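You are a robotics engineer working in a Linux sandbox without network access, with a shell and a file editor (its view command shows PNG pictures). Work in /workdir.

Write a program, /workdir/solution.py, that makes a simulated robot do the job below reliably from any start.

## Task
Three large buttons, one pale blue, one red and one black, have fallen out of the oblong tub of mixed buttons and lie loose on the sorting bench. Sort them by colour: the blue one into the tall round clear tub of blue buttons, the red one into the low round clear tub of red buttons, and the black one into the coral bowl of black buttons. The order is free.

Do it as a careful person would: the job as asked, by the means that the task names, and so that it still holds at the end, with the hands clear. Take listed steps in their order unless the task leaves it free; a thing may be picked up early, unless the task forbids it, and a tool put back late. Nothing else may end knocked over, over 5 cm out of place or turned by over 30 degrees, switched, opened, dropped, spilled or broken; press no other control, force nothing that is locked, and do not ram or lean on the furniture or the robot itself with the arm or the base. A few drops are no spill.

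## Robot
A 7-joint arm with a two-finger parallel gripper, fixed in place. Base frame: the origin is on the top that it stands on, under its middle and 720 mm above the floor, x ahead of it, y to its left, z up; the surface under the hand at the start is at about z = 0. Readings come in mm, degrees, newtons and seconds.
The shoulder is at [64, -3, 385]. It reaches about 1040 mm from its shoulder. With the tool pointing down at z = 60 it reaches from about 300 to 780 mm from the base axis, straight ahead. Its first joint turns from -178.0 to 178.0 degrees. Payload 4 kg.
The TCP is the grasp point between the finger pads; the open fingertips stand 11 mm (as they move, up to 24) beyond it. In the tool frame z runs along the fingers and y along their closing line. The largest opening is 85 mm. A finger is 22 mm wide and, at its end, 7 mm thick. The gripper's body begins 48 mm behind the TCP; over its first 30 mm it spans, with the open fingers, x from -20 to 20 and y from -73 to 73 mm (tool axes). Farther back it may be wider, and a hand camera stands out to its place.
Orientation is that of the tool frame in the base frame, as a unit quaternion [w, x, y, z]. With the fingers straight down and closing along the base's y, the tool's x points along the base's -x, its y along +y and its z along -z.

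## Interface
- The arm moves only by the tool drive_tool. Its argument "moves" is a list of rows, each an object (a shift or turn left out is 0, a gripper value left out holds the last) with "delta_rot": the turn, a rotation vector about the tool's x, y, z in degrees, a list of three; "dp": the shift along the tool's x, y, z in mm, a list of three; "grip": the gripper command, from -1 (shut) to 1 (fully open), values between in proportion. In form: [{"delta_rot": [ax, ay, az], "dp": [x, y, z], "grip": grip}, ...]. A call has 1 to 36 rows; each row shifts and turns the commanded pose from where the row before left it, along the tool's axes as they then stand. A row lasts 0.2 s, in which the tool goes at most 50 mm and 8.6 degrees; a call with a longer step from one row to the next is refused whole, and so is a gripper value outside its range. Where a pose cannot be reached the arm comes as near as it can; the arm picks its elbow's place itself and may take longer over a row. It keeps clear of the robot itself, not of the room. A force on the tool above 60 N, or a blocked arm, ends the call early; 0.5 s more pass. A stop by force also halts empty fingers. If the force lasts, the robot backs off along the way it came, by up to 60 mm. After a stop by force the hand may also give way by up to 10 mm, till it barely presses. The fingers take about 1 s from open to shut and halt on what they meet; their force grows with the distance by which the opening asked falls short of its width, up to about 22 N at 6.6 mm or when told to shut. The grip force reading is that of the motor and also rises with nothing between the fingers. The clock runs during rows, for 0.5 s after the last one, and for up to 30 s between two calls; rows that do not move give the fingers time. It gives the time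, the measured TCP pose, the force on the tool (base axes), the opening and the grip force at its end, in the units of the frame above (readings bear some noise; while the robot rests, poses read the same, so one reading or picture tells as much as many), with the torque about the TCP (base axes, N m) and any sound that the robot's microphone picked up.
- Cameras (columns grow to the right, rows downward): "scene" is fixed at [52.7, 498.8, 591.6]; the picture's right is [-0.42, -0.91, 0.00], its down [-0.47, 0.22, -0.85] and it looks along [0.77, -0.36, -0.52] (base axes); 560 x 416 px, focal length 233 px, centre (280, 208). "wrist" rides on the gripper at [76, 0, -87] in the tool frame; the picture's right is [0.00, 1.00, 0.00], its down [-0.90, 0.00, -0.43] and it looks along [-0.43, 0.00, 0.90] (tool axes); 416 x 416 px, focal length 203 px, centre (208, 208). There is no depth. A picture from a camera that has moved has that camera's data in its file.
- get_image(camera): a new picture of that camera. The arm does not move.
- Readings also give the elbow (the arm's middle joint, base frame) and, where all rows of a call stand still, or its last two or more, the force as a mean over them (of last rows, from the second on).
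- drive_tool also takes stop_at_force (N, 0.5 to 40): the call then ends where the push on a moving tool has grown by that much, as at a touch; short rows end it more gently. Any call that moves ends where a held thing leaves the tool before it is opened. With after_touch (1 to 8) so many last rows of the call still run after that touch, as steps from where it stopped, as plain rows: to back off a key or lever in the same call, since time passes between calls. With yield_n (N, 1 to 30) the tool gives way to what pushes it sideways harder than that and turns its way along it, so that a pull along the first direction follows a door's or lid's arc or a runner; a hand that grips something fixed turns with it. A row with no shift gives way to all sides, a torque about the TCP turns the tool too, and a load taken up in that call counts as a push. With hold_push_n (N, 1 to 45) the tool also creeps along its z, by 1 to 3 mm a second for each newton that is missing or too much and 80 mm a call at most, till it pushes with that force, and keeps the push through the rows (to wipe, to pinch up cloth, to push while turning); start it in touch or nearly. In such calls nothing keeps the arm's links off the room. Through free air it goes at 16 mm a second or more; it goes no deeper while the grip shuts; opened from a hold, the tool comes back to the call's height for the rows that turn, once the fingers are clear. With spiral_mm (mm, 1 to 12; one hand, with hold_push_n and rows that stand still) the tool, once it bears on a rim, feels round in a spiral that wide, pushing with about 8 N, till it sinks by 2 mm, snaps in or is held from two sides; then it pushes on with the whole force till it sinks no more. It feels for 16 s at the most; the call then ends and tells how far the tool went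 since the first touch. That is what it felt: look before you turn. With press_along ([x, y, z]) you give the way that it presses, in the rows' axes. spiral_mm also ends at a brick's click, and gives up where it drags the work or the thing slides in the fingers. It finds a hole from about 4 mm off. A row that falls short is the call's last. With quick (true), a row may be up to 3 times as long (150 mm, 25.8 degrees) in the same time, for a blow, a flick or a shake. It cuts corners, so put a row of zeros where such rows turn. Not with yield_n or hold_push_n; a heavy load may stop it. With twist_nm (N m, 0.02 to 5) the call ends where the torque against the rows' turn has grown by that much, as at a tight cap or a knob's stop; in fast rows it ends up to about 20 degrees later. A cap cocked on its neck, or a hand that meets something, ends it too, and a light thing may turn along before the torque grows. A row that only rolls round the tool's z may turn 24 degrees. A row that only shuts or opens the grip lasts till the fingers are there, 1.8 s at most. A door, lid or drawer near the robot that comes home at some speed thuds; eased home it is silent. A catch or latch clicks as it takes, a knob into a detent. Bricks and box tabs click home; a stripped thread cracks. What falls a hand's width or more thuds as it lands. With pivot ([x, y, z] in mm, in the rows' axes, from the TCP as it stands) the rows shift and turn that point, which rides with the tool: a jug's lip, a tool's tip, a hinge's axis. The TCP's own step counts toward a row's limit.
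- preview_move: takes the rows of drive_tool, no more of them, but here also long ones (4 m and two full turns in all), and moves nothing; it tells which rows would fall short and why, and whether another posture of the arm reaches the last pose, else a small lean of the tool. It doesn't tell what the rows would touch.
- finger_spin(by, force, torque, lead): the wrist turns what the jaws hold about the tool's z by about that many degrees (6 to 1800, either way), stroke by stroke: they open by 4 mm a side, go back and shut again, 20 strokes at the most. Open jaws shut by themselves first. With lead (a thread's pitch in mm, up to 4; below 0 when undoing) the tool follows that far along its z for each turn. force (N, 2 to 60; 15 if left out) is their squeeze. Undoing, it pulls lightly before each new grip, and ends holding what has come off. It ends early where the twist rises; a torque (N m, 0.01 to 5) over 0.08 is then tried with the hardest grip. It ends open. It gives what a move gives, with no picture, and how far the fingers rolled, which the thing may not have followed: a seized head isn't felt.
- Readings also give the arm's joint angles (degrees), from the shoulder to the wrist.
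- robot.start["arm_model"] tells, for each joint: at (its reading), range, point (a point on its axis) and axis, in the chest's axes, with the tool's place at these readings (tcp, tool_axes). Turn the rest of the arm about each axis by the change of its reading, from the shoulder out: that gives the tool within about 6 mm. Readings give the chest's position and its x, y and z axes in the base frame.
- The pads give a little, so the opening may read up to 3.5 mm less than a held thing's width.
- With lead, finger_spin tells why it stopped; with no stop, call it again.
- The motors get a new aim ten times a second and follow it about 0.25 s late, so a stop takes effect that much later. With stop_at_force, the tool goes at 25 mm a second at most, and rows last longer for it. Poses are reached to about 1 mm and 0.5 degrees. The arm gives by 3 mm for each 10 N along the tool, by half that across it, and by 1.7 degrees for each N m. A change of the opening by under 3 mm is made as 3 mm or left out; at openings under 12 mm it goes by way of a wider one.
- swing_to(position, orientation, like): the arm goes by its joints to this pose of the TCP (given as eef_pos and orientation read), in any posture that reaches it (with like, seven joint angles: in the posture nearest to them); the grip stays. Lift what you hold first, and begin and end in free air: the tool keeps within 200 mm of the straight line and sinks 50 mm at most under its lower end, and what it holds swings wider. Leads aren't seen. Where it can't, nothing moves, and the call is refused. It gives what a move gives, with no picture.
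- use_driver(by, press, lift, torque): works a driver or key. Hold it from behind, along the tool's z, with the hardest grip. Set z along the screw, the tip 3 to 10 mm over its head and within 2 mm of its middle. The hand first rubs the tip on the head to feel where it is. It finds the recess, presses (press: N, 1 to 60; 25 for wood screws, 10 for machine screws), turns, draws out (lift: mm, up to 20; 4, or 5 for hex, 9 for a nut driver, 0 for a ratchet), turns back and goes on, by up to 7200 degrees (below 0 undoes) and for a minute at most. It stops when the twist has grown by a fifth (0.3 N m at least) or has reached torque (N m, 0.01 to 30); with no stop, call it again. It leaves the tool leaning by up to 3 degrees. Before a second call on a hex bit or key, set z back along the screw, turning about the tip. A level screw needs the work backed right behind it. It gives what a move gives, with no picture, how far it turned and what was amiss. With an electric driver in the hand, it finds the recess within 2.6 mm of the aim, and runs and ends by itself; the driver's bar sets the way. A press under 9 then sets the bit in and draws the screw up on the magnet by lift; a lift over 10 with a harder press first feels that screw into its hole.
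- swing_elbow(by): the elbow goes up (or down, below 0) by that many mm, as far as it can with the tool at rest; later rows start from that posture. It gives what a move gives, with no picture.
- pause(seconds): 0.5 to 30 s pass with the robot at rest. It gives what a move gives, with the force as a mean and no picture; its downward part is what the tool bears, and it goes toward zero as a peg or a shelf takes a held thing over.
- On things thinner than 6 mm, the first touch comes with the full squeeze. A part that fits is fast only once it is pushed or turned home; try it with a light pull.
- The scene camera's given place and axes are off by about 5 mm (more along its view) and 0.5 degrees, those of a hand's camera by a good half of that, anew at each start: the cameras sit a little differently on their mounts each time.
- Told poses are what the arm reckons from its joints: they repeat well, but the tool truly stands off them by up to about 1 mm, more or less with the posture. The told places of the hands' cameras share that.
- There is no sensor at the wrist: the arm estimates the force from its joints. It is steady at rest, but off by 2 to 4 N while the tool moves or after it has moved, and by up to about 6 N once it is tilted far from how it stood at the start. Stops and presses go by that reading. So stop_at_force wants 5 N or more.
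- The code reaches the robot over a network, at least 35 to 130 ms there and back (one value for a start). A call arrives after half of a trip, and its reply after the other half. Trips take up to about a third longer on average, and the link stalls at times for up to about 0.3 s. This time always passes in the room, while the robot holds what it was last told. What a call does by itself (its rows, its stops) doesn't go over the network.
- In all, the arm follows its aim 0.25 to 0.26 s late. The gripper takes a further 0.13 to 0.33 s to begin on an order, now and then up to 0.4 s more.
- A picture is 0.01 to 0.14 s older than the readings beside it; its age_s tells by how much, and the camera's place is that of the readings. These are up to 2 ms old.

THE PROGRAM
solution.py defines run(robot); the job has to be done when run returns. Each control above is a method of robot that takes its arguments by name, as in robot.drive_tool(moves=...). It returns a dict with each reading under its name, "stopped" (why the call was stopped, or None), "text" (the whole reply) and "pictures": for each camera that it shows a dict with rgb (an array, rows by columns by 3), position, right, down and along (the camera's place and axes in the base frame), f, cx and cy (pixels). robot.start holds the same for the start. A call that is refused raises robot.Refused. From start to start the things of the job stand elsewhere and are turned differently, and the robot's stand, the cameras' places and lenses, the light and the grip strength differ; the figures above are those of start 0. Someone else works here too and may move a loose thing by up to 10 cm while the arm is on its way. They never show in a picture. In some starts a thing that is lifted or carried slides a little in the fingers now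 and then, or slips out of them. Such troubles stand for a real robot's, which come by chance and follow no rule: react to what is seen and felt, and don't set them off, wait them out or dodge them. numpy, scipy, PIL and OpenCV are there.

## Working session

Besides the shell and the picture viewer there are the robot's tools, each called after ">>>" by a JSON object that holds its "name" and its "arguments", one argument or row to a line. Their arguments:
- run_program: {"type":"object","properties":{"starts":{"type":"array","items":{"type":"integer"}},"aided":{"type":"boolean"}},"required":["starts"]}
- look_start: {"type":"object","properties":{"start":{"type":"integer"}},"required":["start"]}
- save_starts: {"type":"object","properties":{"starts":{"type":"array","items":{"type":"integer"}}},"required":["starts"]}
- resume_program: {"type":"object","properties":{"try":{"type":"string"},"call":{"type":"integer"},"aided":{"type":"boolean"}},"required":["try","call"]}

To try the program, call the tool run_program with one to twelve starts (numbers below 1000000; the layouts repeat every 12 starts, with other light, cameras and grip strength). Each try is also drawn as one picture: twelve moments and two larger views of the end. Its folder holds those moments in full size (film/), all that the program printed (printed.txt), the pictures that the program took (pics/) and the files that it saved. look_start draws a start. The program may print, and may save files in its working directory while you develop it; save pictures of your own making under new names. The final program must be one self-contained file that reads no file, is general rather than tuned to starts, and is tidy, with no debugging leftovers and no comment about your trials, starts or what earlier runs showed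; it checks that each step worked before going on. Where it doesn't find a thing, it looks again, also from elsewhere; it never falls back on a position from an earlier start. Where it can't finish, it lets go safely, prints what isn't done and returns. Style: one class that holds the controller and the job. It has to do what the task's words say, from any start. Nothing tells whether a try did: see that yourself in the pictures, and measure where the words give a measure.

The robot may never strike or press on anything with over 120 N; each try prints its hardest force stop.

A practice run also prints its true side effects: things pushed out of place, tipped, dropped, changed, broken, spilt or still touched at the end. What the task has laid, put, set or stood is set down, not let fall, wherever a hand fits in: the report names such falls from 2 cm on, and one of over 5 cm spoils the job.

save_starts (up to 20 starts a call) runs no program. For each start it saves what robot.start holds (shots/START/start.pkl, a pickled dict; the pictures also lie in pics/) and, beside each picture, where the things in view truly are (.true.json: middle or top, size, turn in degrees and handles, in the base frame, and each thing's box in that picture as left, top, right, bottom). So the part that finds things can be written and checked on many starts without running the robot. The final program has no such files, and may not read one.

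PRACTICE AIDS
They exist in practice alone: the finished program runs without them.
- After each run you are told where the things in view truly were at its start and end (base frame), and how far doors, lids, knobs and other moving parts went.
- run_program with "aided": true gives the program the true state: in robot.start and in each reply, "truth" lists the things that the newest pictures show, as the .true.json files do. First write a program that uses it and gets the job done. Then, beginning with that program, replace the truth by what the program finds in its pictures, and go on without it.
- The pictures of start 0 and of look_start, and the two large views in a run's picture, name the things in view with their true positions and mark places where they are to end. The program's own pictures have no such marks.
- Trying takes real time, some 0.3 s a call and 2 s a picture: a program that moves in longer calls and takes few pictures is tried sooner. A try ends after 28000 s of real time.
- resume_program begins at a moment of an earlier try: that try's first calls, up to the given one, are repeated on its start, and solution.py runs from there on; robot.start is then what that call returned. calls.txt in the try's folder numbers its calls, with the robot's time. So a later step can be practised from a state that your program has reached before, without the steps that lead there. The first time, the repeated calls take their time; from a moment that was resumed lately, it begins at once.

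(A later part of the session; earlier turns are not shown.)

```bash
cd /workdir; wc -l sorter.py; cat sorter.py | sed -n 1,420p
```

```text
918 sorter.py
"""Sort three loose buttons by colour into their tubs, guided by the wrist camera and by touch.

Lengths are in mm and angles in degrees, in the base frame. The tool's attitude is a heading
(where the camera side of the hand faces) and a tilt (a level vector: the way the fingers point
off the vertical, its length the angle). Roll is the heading counted from straight outward.
"""
from types import SimpleNamespace

import cv2
import numpy as np
from scipy import ndimage, sparse
from scipy.sparse.csgraph import dijkstra
from scipy.spatial.transform import Rotation

COLOURS = ("blue", "red", "black")
BUTTON_RADIUS = 10.0
BUTTON_THICKNESS = 4.0

# A rim is a rectangle of half sides `core`, grown by `radius`; the wall draws in by `taper`
# down to the foot. A button is let go `fill` above the foot, on those that lie there.
TUBS = {
    "blue": dict(name="tall tub", core=(0, 0), radius=76, height=98, taper=18, fill=12),
    "red": dict(name="low tub", core=(0, 0), radius=76, height=53, taper=18, fill=14),
    "black": dict(name="coral bowl", core=(0, 0), radius=90, height=79, taper=28, fill=25),
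    "mixed": dict(name="oblong tub", core=(90, 53), radius=40, height=61, taper=18, fill=38),
}

TIP = 23.5                  # from the TCP to the ends of the nearly shut fingers
PAD = 11.0                  # half the width of a finger
PICK_OPENING = 31.0
FULL_OPENING = 85.0
# The hand's outline at the picking opening: height over the fingertips, half x, half y.
HAND = np.array([(0, 11, 23), (20, 11, 27), (38, 14, 32), (55, 19, 46), (72, 20, 60),
                 (88, 22, 68), (102, 38, 68), (140, 45, 50)], float)
CAMERA_CORNERS = [(x, y, TIP - 92) for x in (50, 75, 100) for y in (-25, 0, 25)]
WRIST_RANGE = (262.0, 705.0)    # easy distances from the shoulder to the wrist
WORK_RANGE = (95.0, 830.0)      # distances from the first joint's axis that a leaning tool reaches

CARRY_HEIGHT = 150.0        # TCP heights over the bench: fingertips just clear of every rim,
SEARCH_HEIGHT = 240.0       # a look at a part of the bench,
SURVEY_HEIGHT = 370.0       # and a look at most of it

CLEAR, DOUBTFUL = 0.55, 0.22    # how well a disc must rate as a button, at first and at the least

# Colours are handled as (blueness, redness, log brightness); these steps are plainly visible.
CONTRAST = np.array([0.25, 0.2, 0.4], np.float32)


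class ButtonSorter:
    """Drives the arm, reads its pictures and does the job."""

    def __init__(self, robot):
        self.robot = robot
        self.reading = robot.start
        model = robot.start["arm_model"]
        joints = np.array(model["point"], float)
        self.shoulder = np.append(joints[0, :2], joints[1, 2]) + robot.start["chest position"]
        self.wrist_length = np.linalg.norm(joints[5] - model["tcp"])
        point, heading, tilt = self.pose
        camera = robot.start["pictures"]["wrist"]["position"]
        self.camera_place = self.rotation(heading, tilt).inv().apply(camera - point)
        self.mount_error = np.zeros(3)      # of the camera, in its own axes
        self.white_gains = np.ones(3)
        self.first_pictures = []    # the bench before anything was touched
        self.tubs = {}              # colour: shape and place
        self.sightings = []         # discs seen and not yet looked at closely
        self.ruled_out = []         # places where a disc proved to be no button
        self.picks = []             # each grip that held: colour, place, ground height, pose

    # ------------------------------------------------------------------ geometry

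    @staticmethod
    def unit(angle):
        angle = np.radians(angle)
        return np.stack([np.cos(angle), np.sin(angle)], -1)

    @classmethod
    def spokes(cls, count):
        return cls.unit(np.arange(count) * 360.0 / count)

    @staticmethod
    def rotation(heading, tilt):
        lean = Rotation.from_rotvec([tilt[1], -tilt[0], 0.0], degrees=True)
        return lean * Rotation.from_euler("xz", [180.0, heading], degrees=True)

    @property
    def level(self):
        """The bench's height, as far as it has been felt."""
        return min((pick.ground for pick in self.picks), default=0.0)

    def picked_up(self, colour):
        return [pick for pick in self.picks if pick.colour == colour]

    def azimuth(self, point):
        return np.degrees(np.arctan2(point[1] - self.shoulder[1], point[0] - self.shoulder[0]))

    def outreach(self, xy):
        return np.linalg.norm(np.asarray(xy)[..., :2] - self.shoulder[:2], axis=-1)

    def polar(self, reach, azimuth):
        return self.shoulder[:2] + reach * self.unit(azimuth)

    def in_easy_reach(self, tcp, finger_axis):
        span = np.linalg.norm(tcp - self.wrist_length * finger_axis - self.shoulder, axis=-1)
        return (span >= WRIST_RANGE[0]) & (span <= WRIST_RANGE[1])

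    def pose_over(self, xy, height, roll, aim=0.0):
        """A pose over xy that leans as little as reach allows. Its axis meets xy `aim` lower."""
        azimuth = self.azimuth(xy)
        for lean in sorted(range(-36, 37), key=abs):
            tilt = lean * self.unit(azimuth)
            axis = self.rotation(0.0, tilt).apply([0, 0, 1])
            tcp = np.append(xy + aim * axis[:2] / axis[2], self.level + height)
            if self.in_easy_reach(tcp, axis):
                break
        return tcp, azimuth + roll, tilt

    def beyond_rim(self, tub, xy):
        """How far points lie outside a tub's rim, seen from above; below 0 inside."""
        c, s = self.unit(tub.angle)
        q = np.abs((xy - tub.xy) @ np.array([[c, -s], [s, c]])) - tub.core
        return np.linalg.norm(np.maximum(q, 0), axis=-1) + np.minimum(q.max(-1), 0) - tub.radius

    def beyond_wall(self, tub, points):
        """How far points lie outside a tub's wall at their own height, and over its rim."""
        over = points[..., 2] - self.level - tub.height - BUTTON_THICKNESS
        inset = tub.taper * np.clip(-over / tub.height, 0, 1)
        return self.beyond_rim(tub, points[..., :2]) + inset, over

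    def tub_around(self, point):
        """The key of the tub that a point lies in, or None."""
        return next((key for key, tub in self.tubs.items() if self.beyond_wall(tub, point)[0] < -3), None)

    # ------------------------------------------------------------------ the arm

    @property
    def position(self):
        return np.array(self.reading["eef_pos"], float)

    @property
    def pose(self):
        """Position, heading and tilt; the heading is unwound as the last joint is."""
        tool = Rotation.from_quat(np.roll(self.reading["orientation"], -1))
        axis = tool.apply([0, 0, 1])
        tilt = axis[:2] / max(np.hypot(*axis[:2]), 1e-9) * np.degrees(np.arccos(min(-axis[2], 1)))
        heading = (self.rotation(0.0, tilt).inv() * tool).as_rotvec(degrees=True)[2] * -1
        wound = self.azimuth(self.position) + self.reading["joint angles"][6]
        return self.position, heading + 360 * round((wound - heading) / 360), tilt

    @property
    def roll(self):
        return self.pose[1] - self.azimuth(self.position)

    @property
    def holding(self):
        return abs(self.reading["opening"] - 2 * BUTTON_RADIUS + 0.5) < 3.0

    def drive(self, rows, **options):
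        """Runs rows; tells whether they ran without a stop."""
        for first in range(0, len(rows), 36):
            self.reading = self.robot.drive_tool(moves=rows[first:first + 36], **options)
            if self.reading["stopped"]:
                return False
        return True

    def move(self, *poses, step=45.0, **options):
        """Goes through poses on straight lines, `step` mm a row at most."""
        rows = []
        last = self.pose
        at, tool = last[0], self.rotation(*last[1:])
        for pose in poses:
            turn = abs(pose[1] - last[1]) + np.linalg.norm(pose[2] - last[2])
            count = int(max(np.linalg.norm(pose[0] - last[0]) / step, turn / 8.0)) + 1
            for part in np.arange(1, count + 1) / count:
                point, heading, tilt = (a + part * (b - a) for a, b in zip(last, pose))
                turned = self.rotation(heading, tilt)
                rows.append({"dp": tool.inv().apply(point - at).tolist(),
                             "delta_rot": (tool.inv() * turned).as_rotvec(degrees=True).tolist()})
                at, tool = point, turned
            last = pose
        return self.drive(rows, **options)

    def feel_down(self, pose):
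        """Creeps toward a pose. True once two touches in a row have come at the same height."""
        last = np.inf
        while not self.move(pose, step=1.8, stop_at_force=6):
            if last - self.position[2] < 0.8:
                return True
            last = self.position[2]
        return False

    def withdraw(self):
        """Backs out along the fingers to the carrying height."""
        point, heading, tilt = self.pose
        if point[2] < self.level + CARRY_HEIGHT - 5:
            self.move((self.back_along(point, heading, tilt), heading, tilt))

    def back_along(self, point, heading, tilt):
        axis = self.rotation(heading, tilt).apply([0, 0, 1])
        return point + axis * (self.level + CARRY_HEIGHT - point[2]) / axis[2]

    def travel(self, xy, height, roll, aim=0.0):
        """Goes on an arc round the base to a pose over xy, never under the carrying height."""
        self.withdraw()
        goal = self.pose_over(xy, height, roll, aim)
        ends = np.array([(self.outreach(p), self.azimuth(p), p[2] - self.level, r)
                         for p, r in ((self.position, self.roll), (goal[0], roll))])
        count = int(abs(ends[1, 1] - ends[0, 1]) / 15) + 2
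        via = [self.pose_over(self.polar(reach, azimuth), up, rolled)
               for reach, azimuth, up, rolled in np.linspace(*ends, count)[1:-1]]
        return self.move(*via, goal)

    def roll_to(self, roll):
        turn = self.roll - roll
        count = int(abs(turn) / 23) + 1
        if abs(turn) > 2:
            self.drive([{"delta_rot": [0.0, 0.0, turn / count]}] * count)

    def open_to(self, opening):
        if opening == 0 or abs(self.reading["opening"] - opening) > 3:
            self.drive([{"grip": 2 * opening / FULL_OPENING - 1}])

    def overlook(self, azimuth):
        """Goes high over the bench, and into the plain elbow-up posture where a swing can."""
        self.withdraw()
        if self.position[2] < self.level + SEARCH_HEIGHT:
            self.travel(self.position[:2], SURVEY_HEIGHT - 70, self.roll)
        xy = self.polar(490.0, azimuth)
        tool = self.rotation(azimuth, 14.0 * self.unit(azimuth))
        try:
            self.reading = self.robot.swing_to(
                position=[*xy.tolist(), self.level + SURVEY_HEIGHT],
                orientation=np.roll(tool.as_quat(), 1).tolist(),
                like=[float(azimuth), 15.0, 0.0, 95.0, 0.0, 55.0, 0.0])
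        except self.robot.Refused:
            self.travel(xy, SURVEY_HEIGHT, 0.0)

    # ------------------------------------------------------------------ pictures

    def look(self):
        picture = self.robot.get_image(camera="wrist")["pictures"]["wrist"]
        return dict(picture, rgb=picture["rgb"].astype(np.float32), opening=self.reading["opening"])

    @staticmethod
    def axes(picture):
        return np.array([picture["right"], picture["down"], picture["along"]])

    def eye(self, picture):
        return picture["position"] + self.mount_error @ self.axes(picture)

    def calibrate(self, views, point):
        """Shifts the camera so that the views of a point, known by touch, lead to it."""
        errors = []
        for view in views:
            ray = np.append(view.xy, view.z) - self.eye(view.picture)
            miss = point - self.eye(view.picture)
            errors.append(self.axes(view.picture) @ (miss - ray * (miss @ ray) / (ray @ ray)))
        self.mount_error += np.mean(errors, 0)

    def balance_white(self, pictures):
        """Takes the colour cast from the bright, nearly grey parts of the pictures."""
        pixels = np.concatenate([p["rgb"][:int(p["cy"])].reshape(-1, 3) for p in pictures])
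        low, high = pixels.min(1), pixels.max(1)
        white = pixels[(low > 110) & (high < 248) & (low > 0.72 * high)]
        if len(white) > 500:
            self.white_gains = 1 / np.median(white / white.mean(1, keepdims=True), 0)

    def sample(self, picture, xy, z):
        """The colours at points xy of the level plane z, and which of them are in view."""
        ray = np.concatenate([xy, np.full(xy.shape[:-1] + (1,), z)], -1) - self.eye(picture)
        depth = np.maximum(ray @ picture["along"], 1.0)
        u, v = ray @ picture["right"] / depth, ray @ picture["down"] / depth
        column = (picture["cx"] + picture["f"] * u - 0.5).astype(np.float32)
        row = (picture["cy"] + picture["f"] * v - 0.5).astype(np.float32)
        rows, columns = picture["rgb"].shape[:2]
        hand = (v > 0.27) | ((v > 0.05) & (np.abs(u) < (picture["opening"] + 44) / 220))
        between_fingers = (v < 0.55) & (np.abs(u) < (picture["opening"] - 40) / 150)
        seen = ((column >= 0) & (column <= columns - 1) & (row >= 0) & (row <= rows - 1)
                & (between_fingers | ~hand))
        rgb = cv2.remap(picture["rgb"], column, row, cv2.INTER_LINEAR,
                        borderMode=cv2.BORDER_REPLICATE) * self.white_gains
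        mean = rgb.mean(-1) + 12
        colours = [(rgb[..., 2] - rgb[..., 1]) / mean, (rgb[..., 0] - rgb[..., 1]) / mean, np.log(mean)]
        return np.stack(colours, -1).astype(np.float32), seen

    @staticmethod
    def grid(centre, half, step):
        ticks = np.arange(-half, half + step / 2, step)
        return np.stack(np.meshgrid(centre[0] + ticks, centre[1] + ticks, indexing="ij"), -1)

    def top_view(self, picture, z, step):
        """The picture redrawn on the level plane z: points, colours, and which are in view."""
        xy = self.grid(picture["position"], 1.35 * (picture["position"][2] - z), step)
        colours, seen = self.sample(picture, xy, z)
        box = ndimage.find_objects(seen.astype(int))[0]
        return xy[box], colours[box], seen[box]

    def on_ray(self, sighting, z):
        """Where the line of sight through a sighting meets the level plane z."""
        eye = self.eye(sighting.picture)
        return eye[:2] + (sighting.xy - eye[:2]) * (eye[2] - z) / (eye[2] - sighting.z)

    def triangulate(self, first, second):
        """Where two lines of sight meet, and by how much they miss each other."""
        low, high = (self.on_ray(first, z) - self.on_ray(second, z) for z in (0.0, 1.0))
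        z = low @ (low - high) / np.sum((low - high) ** 2)
        a, b = self.on_ray(first, z), self.on_ray(second, z)
        return np.append((a + b) / 2, z), np.linalg.norm(a - b)

    # ------------------------------------------------------------------ seeing buttons

    def find_discs(self, picture, step=1.5):
        """All button-sized discs of the three colours that lie in reach and are not put away."""
        z = self.level + BUTTON_THICKNESS
        xy, colours, seen = self.top_view(picture, z, step)
        fine = cv2.GaussianBlur(colours / CONTRAST, (0, 0), 1.2 / step)
        core = cv2.GaussianBlur(fine, (0, 0), 3.5 / step)
        score = np.zeros(seen.shape, np.float32)
        for spoke in self.spokes(12):
            face, near, far = (np.roll(fine, tuple(-np.round(r * spoke / step).astype(int)), (0, 1))
                               for r in (5.5, 15, 21))
            contrast = np.linalg.norm(core - near, axis=-1)
            uneven = np.linalg.norm(face - core, axis=-1) + np.linalg.norm(near - far, axis=-1)
            score += np.clip(contrast - 0.3, 0, 1) * np.clip(1 - uneven / (contrast + 0.1), 0, 1) / 12
        reach = self.outreach(xy)
        score *= ndimage.minimum_filter(seen, int(26 / step), mode="constant")
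        score *= (reach > WORK_RANGE[0]) & (reach < WORK_RANGE[1])
        discs = []
        for peak in np.argwhere((score == ndimage.maximum_filter(score, int(20 / step))) & (score > 0.36)):
            disc = self.fit_disc(picture, xy[tuple(peak)], z)
            if disc and not self.put_away(disc):
                disc.quality *= min(1.0, score[tuple(peak)] / 0.65) * self.novelty(disc, z)
                discs.append(disc)
        return discs

    def fit_disc(self, picture, xy, z):
        """Fits a circle to the edge round xy, names its colour and rates it as a button, 0 to 1."""
        spokes, radii = self.spokes(32), np.arange(0, 20.1, 0.5)
        basis = np.column_stack([spokes, np.ones(len(spokes))])
        face, fringe = (radii >= 2) & (radii <= 8), (radii >= 12.5) & (radii <= 14.5)
        for _ in range(3):
            colours, _ = self.sample(picture, xy + spokes[:, None] * radii[:, None], z)
            light = np.exp(colours[..., 2:])
            linear = np.concatenate([colours[..., :2] * light, 0.3 * light], -1)
            around = linear[:, fringe].mean(1) - np.median(linear[:, face], (0, 1))
            change = np.median(around, 0)
            # Spokes that end on something other than the usual ground have no say.
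            clear = np.linalg.norm(around - change, axis=1) < 0.7 * np.linalg.norm(change)
            if clear.sum() < 14:
                return None
            slope = ndimage.gaussian_filter1d(linear @ change, 2.0, axis=1, order=1)
            slope = ndimage.gaussian_filter1d(slope, 0.6, axis=0, mode="wrap")
            edge = radii[np.where((radii >= 6) & (radii <= 14), slope, -np.inf).argmax(1)]
            fit = np.array([0, 0, np.median(edge[clear])])
            for _ in range(6):
                weight = clear / (1 + (edge - basis @ fit) ** 2)
                fit = np.linalg.lstsq(basis * weight[:, None], edge * weight, rcond=None)[0]
            xy = xy + np.clip(fit[:2], -4, 4)
        ground = np.median(colours[clear][:, radii >= 13], (0, 1))
        colour = self.name_colour(colours[:, face].reshape(-1, 3), ground)
        if colour is None:
            return None
        roundness = np.sum(clear * np.exp(-(edge - basis @ fit) ** 2)) / max(clear.sum(), 22)
        misfit = max(abs(fit[2] - BUTTON_RADIUS - 0.2) - 1.0, 0.0)
        return SimpleNamespace(picture=picture, xy=xy, z=z, colour=colour, ground=ground,
                               quality=roundness ** 2 * np.exp(-misfit ** 2))

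    @staticmethod
    def name_colour(face, ground):
        """A black button may glint and a blue one wash out, so their darkest parts decide."""
        blue, red, light = np.median(face, 0)
        darkest = np.percentile(face[:, 2], 20)
        if red > 0.35 and blue > 0.02:
            return "red"
        if darkest < 4.65 and -0.1 < red < 0.2 and -0.1 < blue < 0.33:
            return "black"
        washed_out = darkest > 4.85 and red < 0.03 and light > ground[2] + 0.3
        if -0.05 < blue < 0.35 and darkest > 4.4 and (red < -0.08 or washed_out):
            return "blue"
        return None

    def novelty(self, disc, z):
        """Marks down what looks like a fallen button but showed there, at height z, from the first."""
        def contrast(picture, xy, height):
            colours, seen = self.sample(picture, xy + self.spokes(16) * np.c_[[3, 6, 15, 17]][:, None], height)
            return (colours[:2].mean((0, 1)) - np.median(colours[2:], (0, 1))) / CONTRAST, seen.all()

        xy = self.on_ray(disc, z)
        picks = self.picked_up(disc.colour)
        if not picks or np.linalg.norm(xy - picks[0].xy) < 20:
            return 1.0
        now, _ = contrast(disc.picture, disc.xy, disc.z)
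        earlier = [contrast(picture, xy, z) for picture in self.first_pictures]
        shares = [then @ now / (now @ now) for then, seen in earlier if seen]
        return 0.3 if shares and np.median(shares) > 0.4 else 1.0

    def put_away(self, disc):
        """Whether a disc lies among the buttons of its own tub or of the mixed one."""
        for key in (disc.colour, "mixed"):
            if key in self.tubs:
                tub = self.tubs[key]
                z = self.level + tub.fill + BUTTON_THICKNESS
                if self.beyond_wall(tub, np.append(self.on_ray(disc, z), z))[0] < 4:
                    return True
        return False

    # ------------------------------------------------------------------ seeing tubs

    def find_heaps(self, picture, step=3.0):
        """For each tub, where its buttons seem to lie: (likelihood, place, angle)."""
        xy, colours, seen = self.top_view(picture, self.level + 25, step)
        blue, red, light = np.moveaxis(colours, -1, 0)

        def share(mask, inner, outer):
            n = int(outer / step)
            r = np.hypot(*np.mgrid[-n:n + 1, -n:n + 1]) * step
            ring = ((r >= inner) & (r <= outer)).astype(np.float32)
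            covered, known = (cv2.filter2D(m.astype(np.float32), -1, ring / ring.sum(),
                                           borderType=cv2.BORDER_CONSTANT) for m in (mask & seen, seen))
            return covered / np.maximum(known, 0.75)
```

```bash
cd /workdir; cat sorter.py | sed -n 420,900p
```

```text
            return covered / np.maximum(known, 0.75)

        crimson = (red > 0.4) & (blue > 0.03)
        coral = (red > 0.4) & (blue > -0.18) & (blue < 0.02)
        pale_blue = (blue - red > 0.16) & (blue < 0.35) & (light > 4.55)
        dark = (light < 4.2) & (blue < 0.35) & (red < 0.3)
        scores = {"blue": np.minimum(1.4 * share(pale_blue, 0, 33), 1) - 4 * share(pale_blue, 48, 62),
                  "red": share(crimson, 0, 42) - share(crimson | coral, 62, 72),
                  "black": np.minimum(share(dark, 0, 32), 1.3 * share(coral, 58, 80))}
        heaps = {}
        for key, score in scores.items():
            score = cv2.GaussianBlur(score.astype(np.float32), (0, 0), 2)
            peaks = (score == ndimage.maximum_filter(score, 25)) & (score > 0.45)
            heaps[key] = [(likelihood, place, 0.0) for likelihood, place in zip(score[peaks], xy[peaks])]

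        # The mixed heap is a wide, darkish patch that is speckled with red all over.
        darkish = (light < np.percentile(light[seen], 90) - 0.55) & (blue < 0.4) & ~coral
        reds = share(crimson, 0, 36)
        patch = ndimage.binary_fill_holes((share(darkish, 0, 12) > 0.55) & seen & (reds > 0.03) & (reds < 0.55))
        labels, count = ndimage.label(ndimage.binary_opening(patch, np.ones((3, 3)), iterations=7))
        heaps["mixed"] = []
        for label in range(1, count + 1):
            points = xy[labels == label].astype(np.float32)
            centre, sides, angle = cv2.minAreaRect(points)
            likelihood = np.exp(-((max(sides) - 220) / 90) ** 2 - ((min(sides) - 160) / 70) ** 2)
            if likelihood > 0.25:
                heaps["mixed"].append((likelihood, np.array(centre), angle + 90 * (sides[0] < sides[1])))
        return heaps

    def fit_rim(self, picture, key, xy, angle, slack=36):
        """Lays a tub's rim, near xy, where most edges of the picture run along it."""
        tub = SimpleNamespace(**TUBS[key], picture=picture, quality=0.0)
        tub.z = self.level + tub.height + BUTTON_THICKNESS
        half = int(np.hypot(*tub.core) + tub.radius) + slack + 10
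        colours, seen = self.sample(picture, self.grid(xy, half, 1.0), tub.z)
        gx, gy = np.gradient(cv2.GaussianBlur(colours, (0, 0), 1.0), axis=(0, 1))
        strength = (np.sqrt((gx ** 2 + gy ** 2).sum(-1)) + 0.004) ** 2
        xx, yy, cross = ((g * seen[..., None]).sum(-1) / strength for g in (gx * gx, gy * gy, gx * gy))
        unseen = np.float32(0.2) * ~seen
        oblong = any(tub.core)
        astray = 0.08 * (self.grid((0, 0), slack, 1.0) ** 2).sum(-1) / slack ** 2
        for turn in angle + (np.arange(-10, 10.1, 2) if oblong else np.zeros(1)):
            for grown in range(-4, 5, 2 if oblong else 1):
                votes = 0.0
                points, normals = self.outline(tub.core, tub.radius + grown, turn)
                for (i, j), (c, s) in zip(np.round(points + half).astype(int), normals.tolist()):
                    cut = np.s_[i - slack:i + slack + 1, j - slack:j + slack + 1]
                    votes = votes + (c * c * xx[cut] + s * s * yy[cut] + 2 * c * s * cross[cut]) ** 2 + unseen[cut]
                votes = cv2.GaussianBlur(votes / len(points), (0, 0), 0.8) - astray
                if votes.max() > tub.quality:
                    tub.quality, tub.angle = float(votes.max()), turn
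                    tub.xy = xy + np.unravel_index(votes.argmax(), votes.shape) - slack
        return tub

    def outline(self, core, radius, angle, count=90):
        """Points round a rounded rectangle, and the outward directions there."""
        points = self.spokes(count) * (np.array(core) + radius) * 1.2
        nearest = np.clip(points, -np.array(core), core)
        normals = (points - nearest) / np.linalg.norm(points - nearest, axis=1, keepdims=True)
        c, s = self.unit(angle)
        turn = np.array([[c, s], [-s, c]])
        return (nearest + radius * normals) @ turn, normals @ turn

    def find_tub(self, picture, key, heaps):
        """The likeliest tub of a kind in a picture: a heap of its buttons with a rim round it."""
        best = None
        for likelihood, xy, angle in sorted(heaps[key], key=lambda heap: -heap[0])[:3]:
            heap = SimpleNamespace(picture=picture, xy=xy, z=self.level + 25)
            tub = self.fit_rim(picture, key, self.on_ray(heap, self.level + TUBS[key]["fill"] + 4), angle)
            tub.quality = (tub.quality - 0.27) * likelihood
            if tub.quality > (best.quality if best else 0.0):
                best = tub
        return best

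    def note_tubs(self, picture):
        """Keeps for each tub the clearest and closest view, unless it has since been moved."""
        heaps = self.find_heaps(picture)
        for key in TUBS:
            tub, known = self.find_tub(picture, key, heaps), self.tubs.get(key)
            if tub is None:
                continue
            tub.trust = tub.quality / np.linalg.norm(np.append(tub.xy, tub.z) - picture["position"])
            if (known is None or tub.trust > known.trust
                    or (tub.quality > 0.08 and np.linalg.norm(tub.xy - known.xy) > 35)):
                self.tubs[key] = tub

    def study(self):
        """Takes a picture and notes the tubs and the loose discs in it."""
        picture = self.look()
        self.note_tubs(picture)
        self.sightings += self.find_discs(picture)

    # ------------------------------------------------------------------ planning

    def hand_points(self):
        """Points on the hand's outside, in tool axes."""
        heights = np.arange(0, HAND[-1, 0], 9.0)
        halves = np.stack([np.interp(heights, HAND[:, 0], HAND[:, k]) for k in (1, 2)], -1)
        ring = [(x, y) for x in (-1, 0, 1) for y in np.linspace(-1, 1, 5) if x or abs(y) == 1]
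        return np.array([(x * hx, y * hy, TIP - h) for h, (hx, hy) in zip(heights, halves)
                         for x, y in ring] + CAMERA_CORNERS)

    def plan_views(self, point, failed):
        """A place to hover and two rolls, far apart, from which no tub hides a point."""
        rolls = np.arange(-150.0, 151.0, 15.0)
        apart = np.abs((rolls[:, None] - rolls + 180) % 360 - 180)
        pair_cost = np.where(apart < 30, np.inf, (180 - apart) / 6 + np.abs(rolls[:, None] + rolls) / 300)
        home = self.tub_around(point - [0, 0, BUTTON_THICKNESS])
        plans = []
        for shift in (np.zeros(2), *(45 * self.spokes(8))):
            xy = point[:2] + shift
            tcp, heading, tilt = self.pose_over(xy, CARRY_HEIGHT, 0.0, self.level + CARRY_HEIGHT - point[2])
            rays = tcp - point + [self.rotation(heading + roll, tilt).apply(self.camera_place) for roll in rolls]
            cost = sum((25.0 * (np.abs(rolls - roll) < 25) for roll in failed), np.zeros(len(rolls)))
            for key, tub in self.tubs.items():
                at_rim = point[:2] + rays[:, :2] / rays[:, 2:] * max(tub.z - point[2], 0)
                cost += np.clip(22 - self.beyond_rim(tub, at_rim) * (-1 if key == home else 1), 0, None)
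            cost = cost[:, None] + cost + pair_cost + np.linalg.norm(shift) / 5
            plans.append((cost.min(), xy, rolls[list(np.unravel_index(cost.argmin(), cost.shape))]))
        return min(plans, key=lambda plan: plan[0])[1:]

    def plan_grasp(self, button, failed):
        """The pose that sets the fingertips on level ground either side of a button, clear of tubs.

        The hand may roll, lean about its closing line, and take the button off the pads' middle.
        Only the fingertips may brush a tub, at its foot, where it slides and does not tip.
        """
        azimuth = self.azimuth(button.xy)
        hand = self.hand_points()
        give = 8.0 * (hand[:, 2] > TIP - 12)
        pads = np.array([(x, side * y) for x in np.linspace(-PAD - 2, PAD + 2, 14)
                         for y in (13, 16, 19, 22, 25) for side in (-1, 1)])
        underside = np.append(button.xy, button.z - BUTTON_THICKNESS)
        home = self.tub_around(underside)
        near = [(tub, -1 if key == home else 1) for key, tub in self.tubs.items()
                if self.beyond_rim(tub, button.xy) < 180]
        offsets = np.arange(-8.5, 8.6, 0.5)
        best_cost, best = np.inf, None
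        for roll in np.arange(-155.0, 156.0, 5.0):
            ahead = self.unit(azimuth + roll)
            across = np.array([-ahead[1], ahead[0]])
            spots = (pads[:, 0] - offsets[:, None])[..., None] * ahead + pads[:, 1:] * across
            rough = 0.0
            for view in button.views:
                colours, _ = self.sample(view.picture, view.xy + spots, view.z)
                rough += (np.linalg.norm((colours - view.ground) / CONTRAST, axis=-1) > 2.0).mean(1)
            habit = sum(60 * max(ahead @ self.unit(heading), -ahead @ self.unit(heading)) ** 8 for heading in failed)
            for lean in range(-36, 37, 6):
                tool = self.rotation(azimuth + roll, lean * ahead)
                x_axis, _, finger_axis = tool.as_matrix().T
                sine = np.sin(np.radians(lean))
                gap = PAD * abs(sine) + offsets * sine      # under the pads' ends, at the button
                tcps = underside - offsets[:, None] * x_axis - TIP * finger_axis
                tcps[:, 2] += gap
                usable = (gap < 1.5) & self.in_easy_reach(tcps, finger_axis)
                if not usable.any():
                    continue
                points = tcps[usable, None] + tool.apply(hand)
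                room = np.full(len(offsets), 12.0)
                for tub, side in near:
                    beyond, over = self.beyond_wall(tub, points)
                    room[usable] = np.minimum(room[usable], (np.maximum(side * beyond, over) + give).min(1))
                cost = (120 * np.sqrt(rough) + 0.5 * (12 - room) ** 2 + 8 * gap ** 2 + 0.08 * offsets ** 2
                        + 20 * (offsets / 9) ** 8 + abs(lean) / 2 + habit + abs(roll - self.roll) / 100)
                cost[~usable | (room < -4)] = np.inf
                if cost.min() < best_cost:
                    best_cost, best = cost.min(), (tcps[cost.argmin()], azimuth + roll, lean * ahead)
        return best

    def hiding_ground(self, xy, colour):
        """Over a grid: the share of the ground nearby on which a button would be hard to make out."""
        hides = known = 0.0
        for picture in self.first_pictures:
            colours, seen = self.sample(picture, xy, self.level + BUTTON_THICKNESS)
            busy = np.linalg.norm((colours - cv2.medianBlur(colours, 5)) / CONTRAST, axis=-1) > 1.5
            dark = (colours[..., 2] < 4.3) & (colours[..., 0] < 0.55)
            hides = hides + seen * np.maximum(0.4 * busy, dark * (1.0 if colour == "black" else 0.1))
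            known = known + seen
        return ndimage.gaussian_filter(hides / np.maximum(known, 1), 2.5)

    def plan_route(self, colour, step=10.0):
        """A short way to a button's tub, off the other tubs and over ground that is plain and in reach."""
        xy = self.grid(self.shoulder, WORK_RANGE[1], step)
        reach = self.outreach(xy)
        risk = (1 + 15 * self.hiding_ground(xy, colour)
                + np.clip(170 - reach, 0, None) / 10 + np.clip(reach - 720, 0, None) / 15
                + 1000 * ((reach > WORK_RANGE[1] - 30) | (xy[..., 0] < self.shoulder[0] + 125)))
        for key, tub in self.tubs.items():
            beyond = self.beyond_rim(tub, xy)
            risk += 3 * np.exp(-((beyond - 10) / 40) ** 2)
            if key != colour:
                risk += 20 / (1 + np.exp(np.minimum(beyond - 10, 200) / 8))
        index = np.arange(risk.size).reshape(risk.shape)
        risk, points = risk.ravel(), xy.reshape(-1, 2)
        a = np.tile(index[2:-2, 2:-2].ravel(), 8)
        b = np.concatenate([np.roll(index, hop, (0, 1))[2:-2, 2:-2].ravel() for hop in
                            ((1, 0), (0, 1), (1, 1), (1, -1), (2, 1), (2, -1), (1, 2), (1, -2))])
        costs = (risk[a] + risk[b]) * np.linalg.norm(points[a] - points[b], axis=1)
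        start, goal = (np.linalg.norm(points - end, axis=1).argmin()
                       for end in (self.position[:2], self.tubs[colour].xy))
        _, toward = dijkstra(sparse.csr_matrix((costs, (a, b)), (risk.size,) * 2), directed=False,
                             indices=goal, return_predecessors=True)
        path = [start]
        while toward[path[-1]] >= 0:
            path.append(toward[path[-1]])
        return ndimage.gaussian_filter1d(points[path], 1.0, axis=0, mode="nearest")[2:-1:2]

    # ------------------------------------------------------------------ finding things

    def pinpoint(self, xy, z, find):
        """Hovers over a thing and looks at it from two sides, opposite ones if it can, so that the
        camera's errors cancel. Follows it if it lies elsewhere; None if it is not there."""
        held = self.holding
        failed = []
        for _ in range(5):
            place, rolls = self.plan_views(np.append(xy, z), failed)
            rolls = sorted(rolls, key=lambda roll: abs(roll - self.roll))
            drop = self.level + CARRY_HEIGHT - z
            if np.linalg.norm(self.pose_over(place, CARRY_HEIGHT, 0.0, drop)[0] - self.position) > 4:
                self.travel(place, CARRY_HEIGHT, rolls[0], drop)
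            views = []
            for roll in rolls:
                self.roll_to(roll)
                if held and not self.holding:
                    return None
                view = find(self.look(), xy)
                if view is None:
                    failed.append(roll)
                    continue
                views.append(view)
                if np.linalg.norm(view.xy - xy) > 25:
                    break
            if not views and len(failed) > 2:
                return None
            if len(views) == 2 and np.linalg.norm(views[1].xy - xy) <= 25:
                point, miss = self.triangulate(*views)
                if miss < (6 if self.picks else 20):
                    return SimpleNamespace(xy=point[:2], z=point[2], views=views)
                failed += rolls
            xy = views[-1].xy if views else xy
        return None

    def places_round(self, near):
        """Places and rolls to look from: over a point, then from all sides in toward it."""
        places = [(near, 60.0), (near, -120.0)]
        for heading in np.arange(0.0, 360.0, 72.0):
            xy = near + 110 * self.unit(heading)
            places.append((xy, np.clip((heading - self.azimuth(xy) + 180) % 360 - 180, -150, 150)))
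        return [(self.polar(np.clip(self.outreach(xy), 190, 740), self.azimuth(xy)), roll) for xy, roll in places]

    def bench_places(self, near):
        """Places and rolls to look from, over the whole bench, the nearest to `near` first."""
        places = [self.polar(reach, azimuth) for reach in (330, 600) for azimuth in range(-60, 61, 24)]
        return [(place, 0.0) for place in sorted(places, key=lambda place: np.linalg.norm(place - near))]

    def likeliest(self, discs, colour, near, radius, least):
        """The best disc of a colour within a radius of a place, the nearer ones preferred."""
        discs = [d for d in discs if d.colour == colour and d.quality > least
                 and np.linalg.norm(d.xy - near) < radius
                 and all(np.linalg.norm(d.xy - place) > 18 for place in self.ruled_out)]
        return max(discs, default=None, key=lambda d: d.quality * np.exp(-np.linalg.norm(d.xy - near) / 300))

    def inspect(self, colour, xy, least):
        """The button at or near xy, if a close look bears it out."""
        def find(picture, expected):
            discs = self.find_discs(picture)
            return (self.likeliest(discs, colour, expected, 25, least / 2)
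                    or self.likeliest(discs, colour, expected, 160, CLEAR))

        button = self.pinpoint(xy, self.level + BUTTON_THICKNESS, find)
        if button is None:
            return None
        # One that has dropped may have landed on something.
        plausible = -8 < button.z - self.level < (36 if self.picked_up(colour) else 18)
        if not self.picks:      # until the first touch, the heights seen are only rough
            plausible = abs(button.z - self.level) < 35
            button.z = self.level + BUTTON_THICKNESS
            button.xy = np.mean([view.xy for view in button.views], 0)
        button.colour = colour
        button.quality = np.mean([view.quality * self.novelty(view, button.z) for view in button.views])
        print(f"{colour} disc at {np.append(button.xy, button.z).round().astype(int)}, quality {button.quality:.2f}")
        if not plausible or button.quality <= DOUBTFUL:
            self.ruled_out.append(button.xy)
        elif button.quality <= least:
            self.sightings.append(SimpleNamespace(**{**vars(button.views[0]), "quality": button.quality}))
        else:
            return button
        return None

    def find_button(self, colour, near, everywhere):
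        """Looks round a place and then, if asked, over the whole bench; clear discs come first."""
        stages = [(self.places_round(near), 250 if self.picked_up(colour) else 500, CLEAR), ([], 200, DOUBTFUL)]
        if everywhere:
            stages += [(self.bench_places(near), np.inf, CLEAR), ([], np.inf, DOUBTFUL)]
        for places, radius, least in stages:
            for place, roll in [(None, None)] + places:
                if place is not None:
                    self.open_to(FULL_OPENING)
                    self.travel(place, SEARCH_HEIGHT, roll)
                    self.study()
                for _ in range(4):
                    disc = self.likeliest([d for d in self.sightings if not self.put_away(d)],
                                          colour, near, radius, least)
                    if disc is None:
                        break
                    self.sightings = [d for d in self.sightings if np.linalg.norm(d.xy - disc.xy) > 20]
                    button = self.inspect(colour, disc.xy, least)
                    if button:
                        return button
        return None

    def locate_tub(self, colour):
        """Finds the exact middle of a button's tub, looking round for it if it has gone."""
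        def find(picture, expected):
            heaps = [heap for heap in self.find_heaps(picture)[colour] if np.linalg.norm(heap[1] - expected) < 150]
            return self.find_tub(picture, colour, {colour: heaps})

        near = self.tubs[colour].xy
        for place, roll in [(None, None)] + self.places_round(near) + self.bench_places(near):
            if place is not None:
                self.tubs[colour].trust = 0.0
                self.travel(place, SEARCH_HEIGHT, roll)
                self.note_tubs(self.look())
            if not self.holding:
                break
            tub = self.tubs[colour]
            fix = self.pinpoint(tub.xy, tub.z, find) if tub.trust else None
            if fix:
                tub.xy, tub.trust = fix.xy, np.inf
                return tub
        return None

    # ------------------------------------------------------------------ the job

    def pick(self, button, failed):
        """Feels for the ground beside a button, grips it by its edge and lifts it.

        The heading of a grip that misses is added to `failed`, so that the next one differs.
        """
        for view in button.views:
            self.note_tubs(view.picture)
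        grasp = self.plan_grasp(button, failed)
        if grasp is None:
            print("there is no room for the hand at that button")
            return False
        tcp, heading, tilt = grasp
        failed.append(heading)
        over = tcp + [0, 0, 8 if self.picks else 18]
        self.open_to(PICK_OPENING)
        self.move((self.back_along(over, heading, tilt), heading, tilt))
        # A heap is no firm ground, so there the fingers stop at the height that was seen.
        on_heap = self.tub_around(np.append(button.xy, button.z)) is not None
        if self.move((over, heading, tilt), step=5.0, stop_at_force=9):
            touched = self.feel_down((tcp - [0, 0, 1 if on_heap else 20], heading, tilt))
            ground = button.z - BUTTON_THICKNESS + self.position[2] - tcp[2]
            if touched or on_heap:
                self.open_to(0)
        if not self.holding:
            print(f"the grip found no button (opening {self.reading['opening']:.1f})")
            self.open_to(PICK_OPENING)
            self.withdraw()
            return False
        if not self.picks:
            self.calibrate(button.views, np.append(button.xy, ground + BUTTON_THICKNESS))
        print(f"gripped on ground at {ground:.1f}, opening {self.reading['opening']:.1f}")
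        self.picks.append(SimpleNamespace(colour=button.colour, xy=button.xy, ground=ground, pose=grasp))
        self.withdraw()
        return True

    def carry(self, colour):
        route = self.plan_route(colour)
        rolls = np.linspace(self.roll, np.copysign(90, self.roll), len(route) + 1)[1:]
        tub = self.tubs[colour]
        self.move(*(self.pose_over(xy, CARRY_HEIGHT, roll) for xy, roll in zip(route, rolls)),
                  self.pose_over(tub.xy, CARRY_HEIGHT, np.copysign(90, self.roll), CARRY_HEIGHT + self.level - tub.z),
                  step=25.0)

    def set_down(self, tub):
        """Lowers the held button onto those in a tub and lets go; False if it did not get there."""
        height = BUTTON_THICKNESS + tub.fill + TIP
        tcp, heading, tilt = self.pose_over(tub.xy, height, self.roll, aim=TIP)
        over = tcp + [0, 0, 14]
        self.move((self.back_along(over, heading, tilt), heading, tilt))
        if self.holding and self.move((over, heading, tilt), step=5.0, stop_at_force=9):
            self.move((tcp, heading, tilt), step=2.0, stop_at_force=6)
        arrived = self.holding and self.position[2] < over[2] + 2
        if arrived:
            print(f"let go in the {tub.name} at {self.position.round(1)}")
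            self.open_to(PICK_OPENING - 2)
        return arrived

    def deliver(self, colour):
        """Takes the held button to its tub. Returns whether it was set down there."""
        self.carry(colour)
        for _ in range(3):
            tub = self.locate_tub(colour) if self.holding else None
            if tub is None:
                break
            if self.set_down(tub):
                return True
            if self.holding:
                self.withdraw()
        return False

    def put_back(self):
        """Lays the held button where it was picked up."""
        tcp, heading, tilt = self.picks[-1].pose
        self.travel(tcp[:2], CARRY_HEIGHT, heading - self.azimuth(tcp))
        self.move((self.back_along(tcp, heading, tilt), heading, tilt))
        self.move((tcp - [0, 0, 20], heading, tilt), step=3.5, stop_at_force=6)
        self.open_to(PICK_OPENING)
        self.withdraw()

    def sort(self, colour):
        """Gets one button into its tub. Returns what is amiss, or None."""
        if colour not in self.tubs:
            return f"the {TUBS[colour]['name']} was not found"
        near = self.whereabouts()
        over_tub, misses, failed = False, 0, []
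        for _ in range(20):
            button = self.find_button(colour, near, everywhere=not over_tub)
            if button is None:
                return None if over_tub else "it was not found"
            near, over_tub = button.xy, False
            if not self.pick(button, failed):
                misses += 1
                if misses % 5:
                    self.sightings.append(button.views[0])
                else:
                    self.ruled_out.append(button.xy)
                continue
            delivered = self.holding and self.deliver(colour)
            if self.holding:
                self.put_back()
                return f"it could not be set down in the {TUBS[colour]['name']}"
            near = self.position[:2]
            self.sightings = [d for d in self.sightings if d.colour != colour]
            self.ruled_out, misses, failed = [], 0, []
            if delivered and self.still_under_hand(colour, near):
                return None
            print(f"the {colour} button left the fingers at {self.position.round()}; looking for it")
            over_tub = self.beyond_rim(self.tubs[colour], near) < 10
        return "it could not be picked up and kept hold of"

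    def whereabouts(self):
        """Where loose buttons are to be expected: by the others, or by the tub they fell from."""
        places = [pick.xy for pick in self.picks[:1]]
        if "mixed" in self.tubs:
            places.append(self.tubs["mixed"].xy)
        return np.mean(places, 0) if places else self.polar(450.0, 0.0)

    def still_under_hand(self, colour, released_at):
        """Looks from above whether the tub stands round the place where the button was let go."""
        self.withdraw()
        self.open_to(FULL_OPENING)
        self.overlook(self.azimuth(released_at))
        self.study()
        tub = self.tubs[colour]
        return self.beyond_rim(tub, released_at) < -tub.taper

    def survey(self):
        """Looks over the bench from above, and closer where a tub has not shown."""
        side = np.copysign(1.0, self.position[1])
        self.open_to(FULL_OPENING)
        for azimuth in (38.0 * side, 0.0, -38.0 * side):
            self.overlook(azimuth)
            self.first_pictures.append(self.look())
        for azimuth in (-35.0 * side, 35.0 * side):
            self.travel(self.polar(330.0, azimuth), SURVEY_HEIGHT - 40, 0.0)
            self.first_pictures.append(self.look())
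        self.balance_white(self.first_pictures)
        for picture in self.first_pictures:
            self.note_tubs(picture)
        self.sightings = [disc for picture in self.first_pictures for disc in self.find_discs(picture)]
        for place, roll in self.bench_places(self.whereabouts()):
            if len(self.tubs) == len(TUBS):
                break
            self.travel(place, SEARCH_HEIGHT, roll)
            self.study()
        for tub in self.tubs.values():
            print(f"{tub.name} at {tub.xy.round()}")
```

```bash
cd /workdir; sed -n 900,920p sorter.py; cat dev/harness.py; cat dev/crop.py; cat dev/sheet.py; cat dev/x3.py; cat dev/mk.py; cat dev/ed.py; cp sorter.py solution.py
```

```text
            print(f"{tub.name} at {tub.xy.round()}")

    def run(self):
        amiss = dict.fromkeys(COLOURS, "the job was broken off")
        try:
            self.survey()
            for colour in COLOURS:
                amiss[colour] = self.sort(colour)
        except self.robot.Refused as refusal:
            print(f"the robot refused a move: {refusal}")
            if self.holding and self.picks:
                self.put_back()
        self.withdraw()
        for colour, reason in amiss.items():
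            print(f"{colour} button: " + (f"NOT DONE, {reason}" if reason else f"in the {TUBS[colour]['name']}"))


def run(robot):
    ButtonSorter(robot).run()
import sys,pickle; sys.path[:0]=['/workdir','/workdir/dev']
import numpy as np
from data import *
import sorter
from sorter import *
np.set_printoptions(precision=2,suppress=True,linewidth=200)
class Fake:
    def __init__(s): s.start=pickle.load(open('/workdir/shots/0/start.pkl','rb'))
def new(): return ButtonSorter(Fake())
def asp(e): return dict(e['pic'],rgb=e['pic']['rgb'].astype(np.float32),opening=e['opening'])
N={'blue':'tall clear tub','red':'low clear tub','black':'coral bowl','mixed':'oblong clear tub'}
import cv2,json,glob
def load(run,n,opening=85):
    f=f'/workdir/runs/{run}/pics/{n:03d}_wrist'
    j=json.load(open(f+'.json')); p={k:(np.array(v) if isinstance(v,list) else v) for k,v in j.items()}
    p['rgb']=cv2.imread(f+'.png')[...,::-1].astype(np.float32); p['opening']=opening; return p
def nums(run): return sorted(int(f.split('/')[-1].split('_')[0]) for f in glob.glob(f'/workdir/runs/{run}/pics/*_wrist.png'))
def surveyed(run):
    k=3 if int(run[:3])<11 else 5
    s=new(); P=[load(run,n) for n in nums(run)[1:1+k]]; s.balance_white(P); s.first_pictures=P
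    for p in P: s.note_tubs(p)
    s.sightings=[d for p in P for d in s.find_discs(p)]
    return s
from harness import *
def crops(run,P,lo=0,hi=9999,half=45,maxn=8,maxd=400,op=85):
    out=[]
    for n in nums(run):
        if not lo<=n<=hi: continue
        p=load(run,n); u,v=project(p,np.array(P,float)); d=np.linalg.norm(p['position']-P)
        if 30<u<386 and 20<v<250 and d<maxd and (np.array(P)-p['position'])@p['along']>0:
            c=cv2.getRectSubPix(p['rgb'][...,::-1].astype(np.uint8),(2*half,2*half),(float(u),float(v))); c=cv2.resize(c,(180,180),interpolation=cv2.INTER_CUBIC)
            cv2.putText(c,str(n),(2,12),0,.4,(0,255,255)); out.append(c)
    out=out[:maxn]+[np.zeros((180,180,3),np.uint8)]*(maxn-len(out[:maxn])); return np.hstack(out)
def sheet(*rows): cv2.imwrite('/workdir/dev/s.png',np.vstack(rows))
import sys,glob,cv2,numpy as np
out=sys.argv[1]; cols=int(sys.argv[2]); sc=float(sys.argv[3]); fs=sys.argv[4:]
ims=[]
for f in fs:
    a=cv2.imread(f); a=cv2.resize(a,(int(416*sc),int(416*sc)),interpolation=cv2.INTER_CUBIC if sc>1 else cv2.INTER_AREA)
    cv2.putText(a,f.split('/')[-1][:9] if 'pics' not in f else f.split('/')[-3][-7:]+'/'+f.split('/')[-1][:3],(3,14),0,0.45,(0,255,255),1); ims.append(a)
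while len(ims)%cols: ims.append(np.zeros_like(ims[0]))
cv2.imwrite(out,np.vstack([np.hstack(ims[i:i+cols]) for i in range(0,len(ims),cols)]))
class X(ButtonSorter):
    """Fault injection: lets go at random points of the carry."""
    DROPS=5
    def __init__(s,r):
        super().__init__(r); s.rng=np.random.default_rng(int(abs(r.start['eef_pos'][0])*1000)+SEED+int(r.start['pictures']['wrist']['rgb'].sum())); s.n=dict.fromkeys(COLOURS,0)
    def truth(s,name):
        t=s.robot.get_image(camera='wrist')['truth']; t=t['things'] if isinstance(t,dict) else t
        return next((np.round(e['centre']).tolist() for e in t if e['name']==name),None)
    def drive(s,rows,**o):
        c=getattr(s,'carrying',None)
        if c and s.n[c]<s.DROPS and len(rows)>3:
            s.carrying=None; s.n[c]+=1
            k=int(s.rng.uniform(0.15,0.5 if s.n[c]<3 else 0.8)*(len(rows)-2))
            rows=rows[:k]+[dict(rows[k],grip=-0.3)]+rows[k+1:k+3]
            super().drive(rows,**o); s.open_to(0)
            return False
        return super().drive(rows,**o)
    def carry(s,c):
        s.carrying=c; super().carry(c); s.carrying=None
    def plan_grasp(s,b,f):
        g=super().plan_grasp(b,f)
        if g is not None and (np.linalg.norm(g[2])>0 or len(f)):
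            tip=g[0]+TIP*s.rotation(*g[1:]).apply([0,0,1])
            print('   grasp roll',round(g[1]-s.azimuth(b.xy)),'lean',round(g[2]@s.unit(g[1])),'off',round(np.linalg.norm(tip[:2]-b.xy),1),'rim',round(min(s.beyond_rim(t,b.xy) for t in s.tubs.values())),'true',s.truth(f'extra large {b.colour} button'),'t',round(s.reading['time_s']))
        return g
SEED=0
def run(robot): X(robot).run()
import builtins
_log=[]
def print(*a,**k):
    t=' '.join(map(str,a)); _log.append(t)
    if t.startswith('gripped') or ' tub at [' in t and 'let go' not in t or t.startswith('coral bowl at'): return
    builtins.print(t.replace(' button left the fingers at',' DROP').replace('; looking for it','').replace(' disc at','').replace(', quality',''))
import sys
s=open('/workdir/sorter.py').read()
s=s[:s.index('def run(robot):\n    Button')]
open('/workdir/solution.py','w').write(s+open(sys.argv[1]).read())
s=open('/workdir/sorter.py').read()
def rep(a,b,n=1):
    global s
    assert s.count(a)==n,(a,s.count(a)); s=s.replace(a,b)
def between(a,b,new):
    global s
    assert s.count(a)==1,(a,s.count(a))
    i=s.index(a); j=s.index(b,i); s=s[:i]+new+s[j:]
def save(): open('/workdir/sorter.py','w').write(s)
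```

```bash
cd /workdir; ls runs | tail -20; ls runs/012_start12/pics | head; python3 dev/sheet.py dev/s.png 3 1.3 runs/012_start12/pics/237_wrist.png runs/012_start12/pics/239_wrist.png runs/012_start17/pics/034_wrist.png runs/012_start17/pics/037_wrist.png runs/012_start20/pics/096_wrist.png runs/012_start20/pics/099_wrist.png
```

```text
008_start2
008_start3
008_start4
008_start5
008_start6
008_start7
008_start8
008_start9
009_start2
010_start10
010_start4
011_start0
011_start6
011_start9
012_start12
012_start14
012_start17
012_start18
012_start20
012_start21
000_scene.json
000_scene.png
000_wrist.json
000_wrist.png
003_wrist.json
003_wrist.png
005_wrist.json
005_wrist.png
007_wrist.json
007_wrist.png
```

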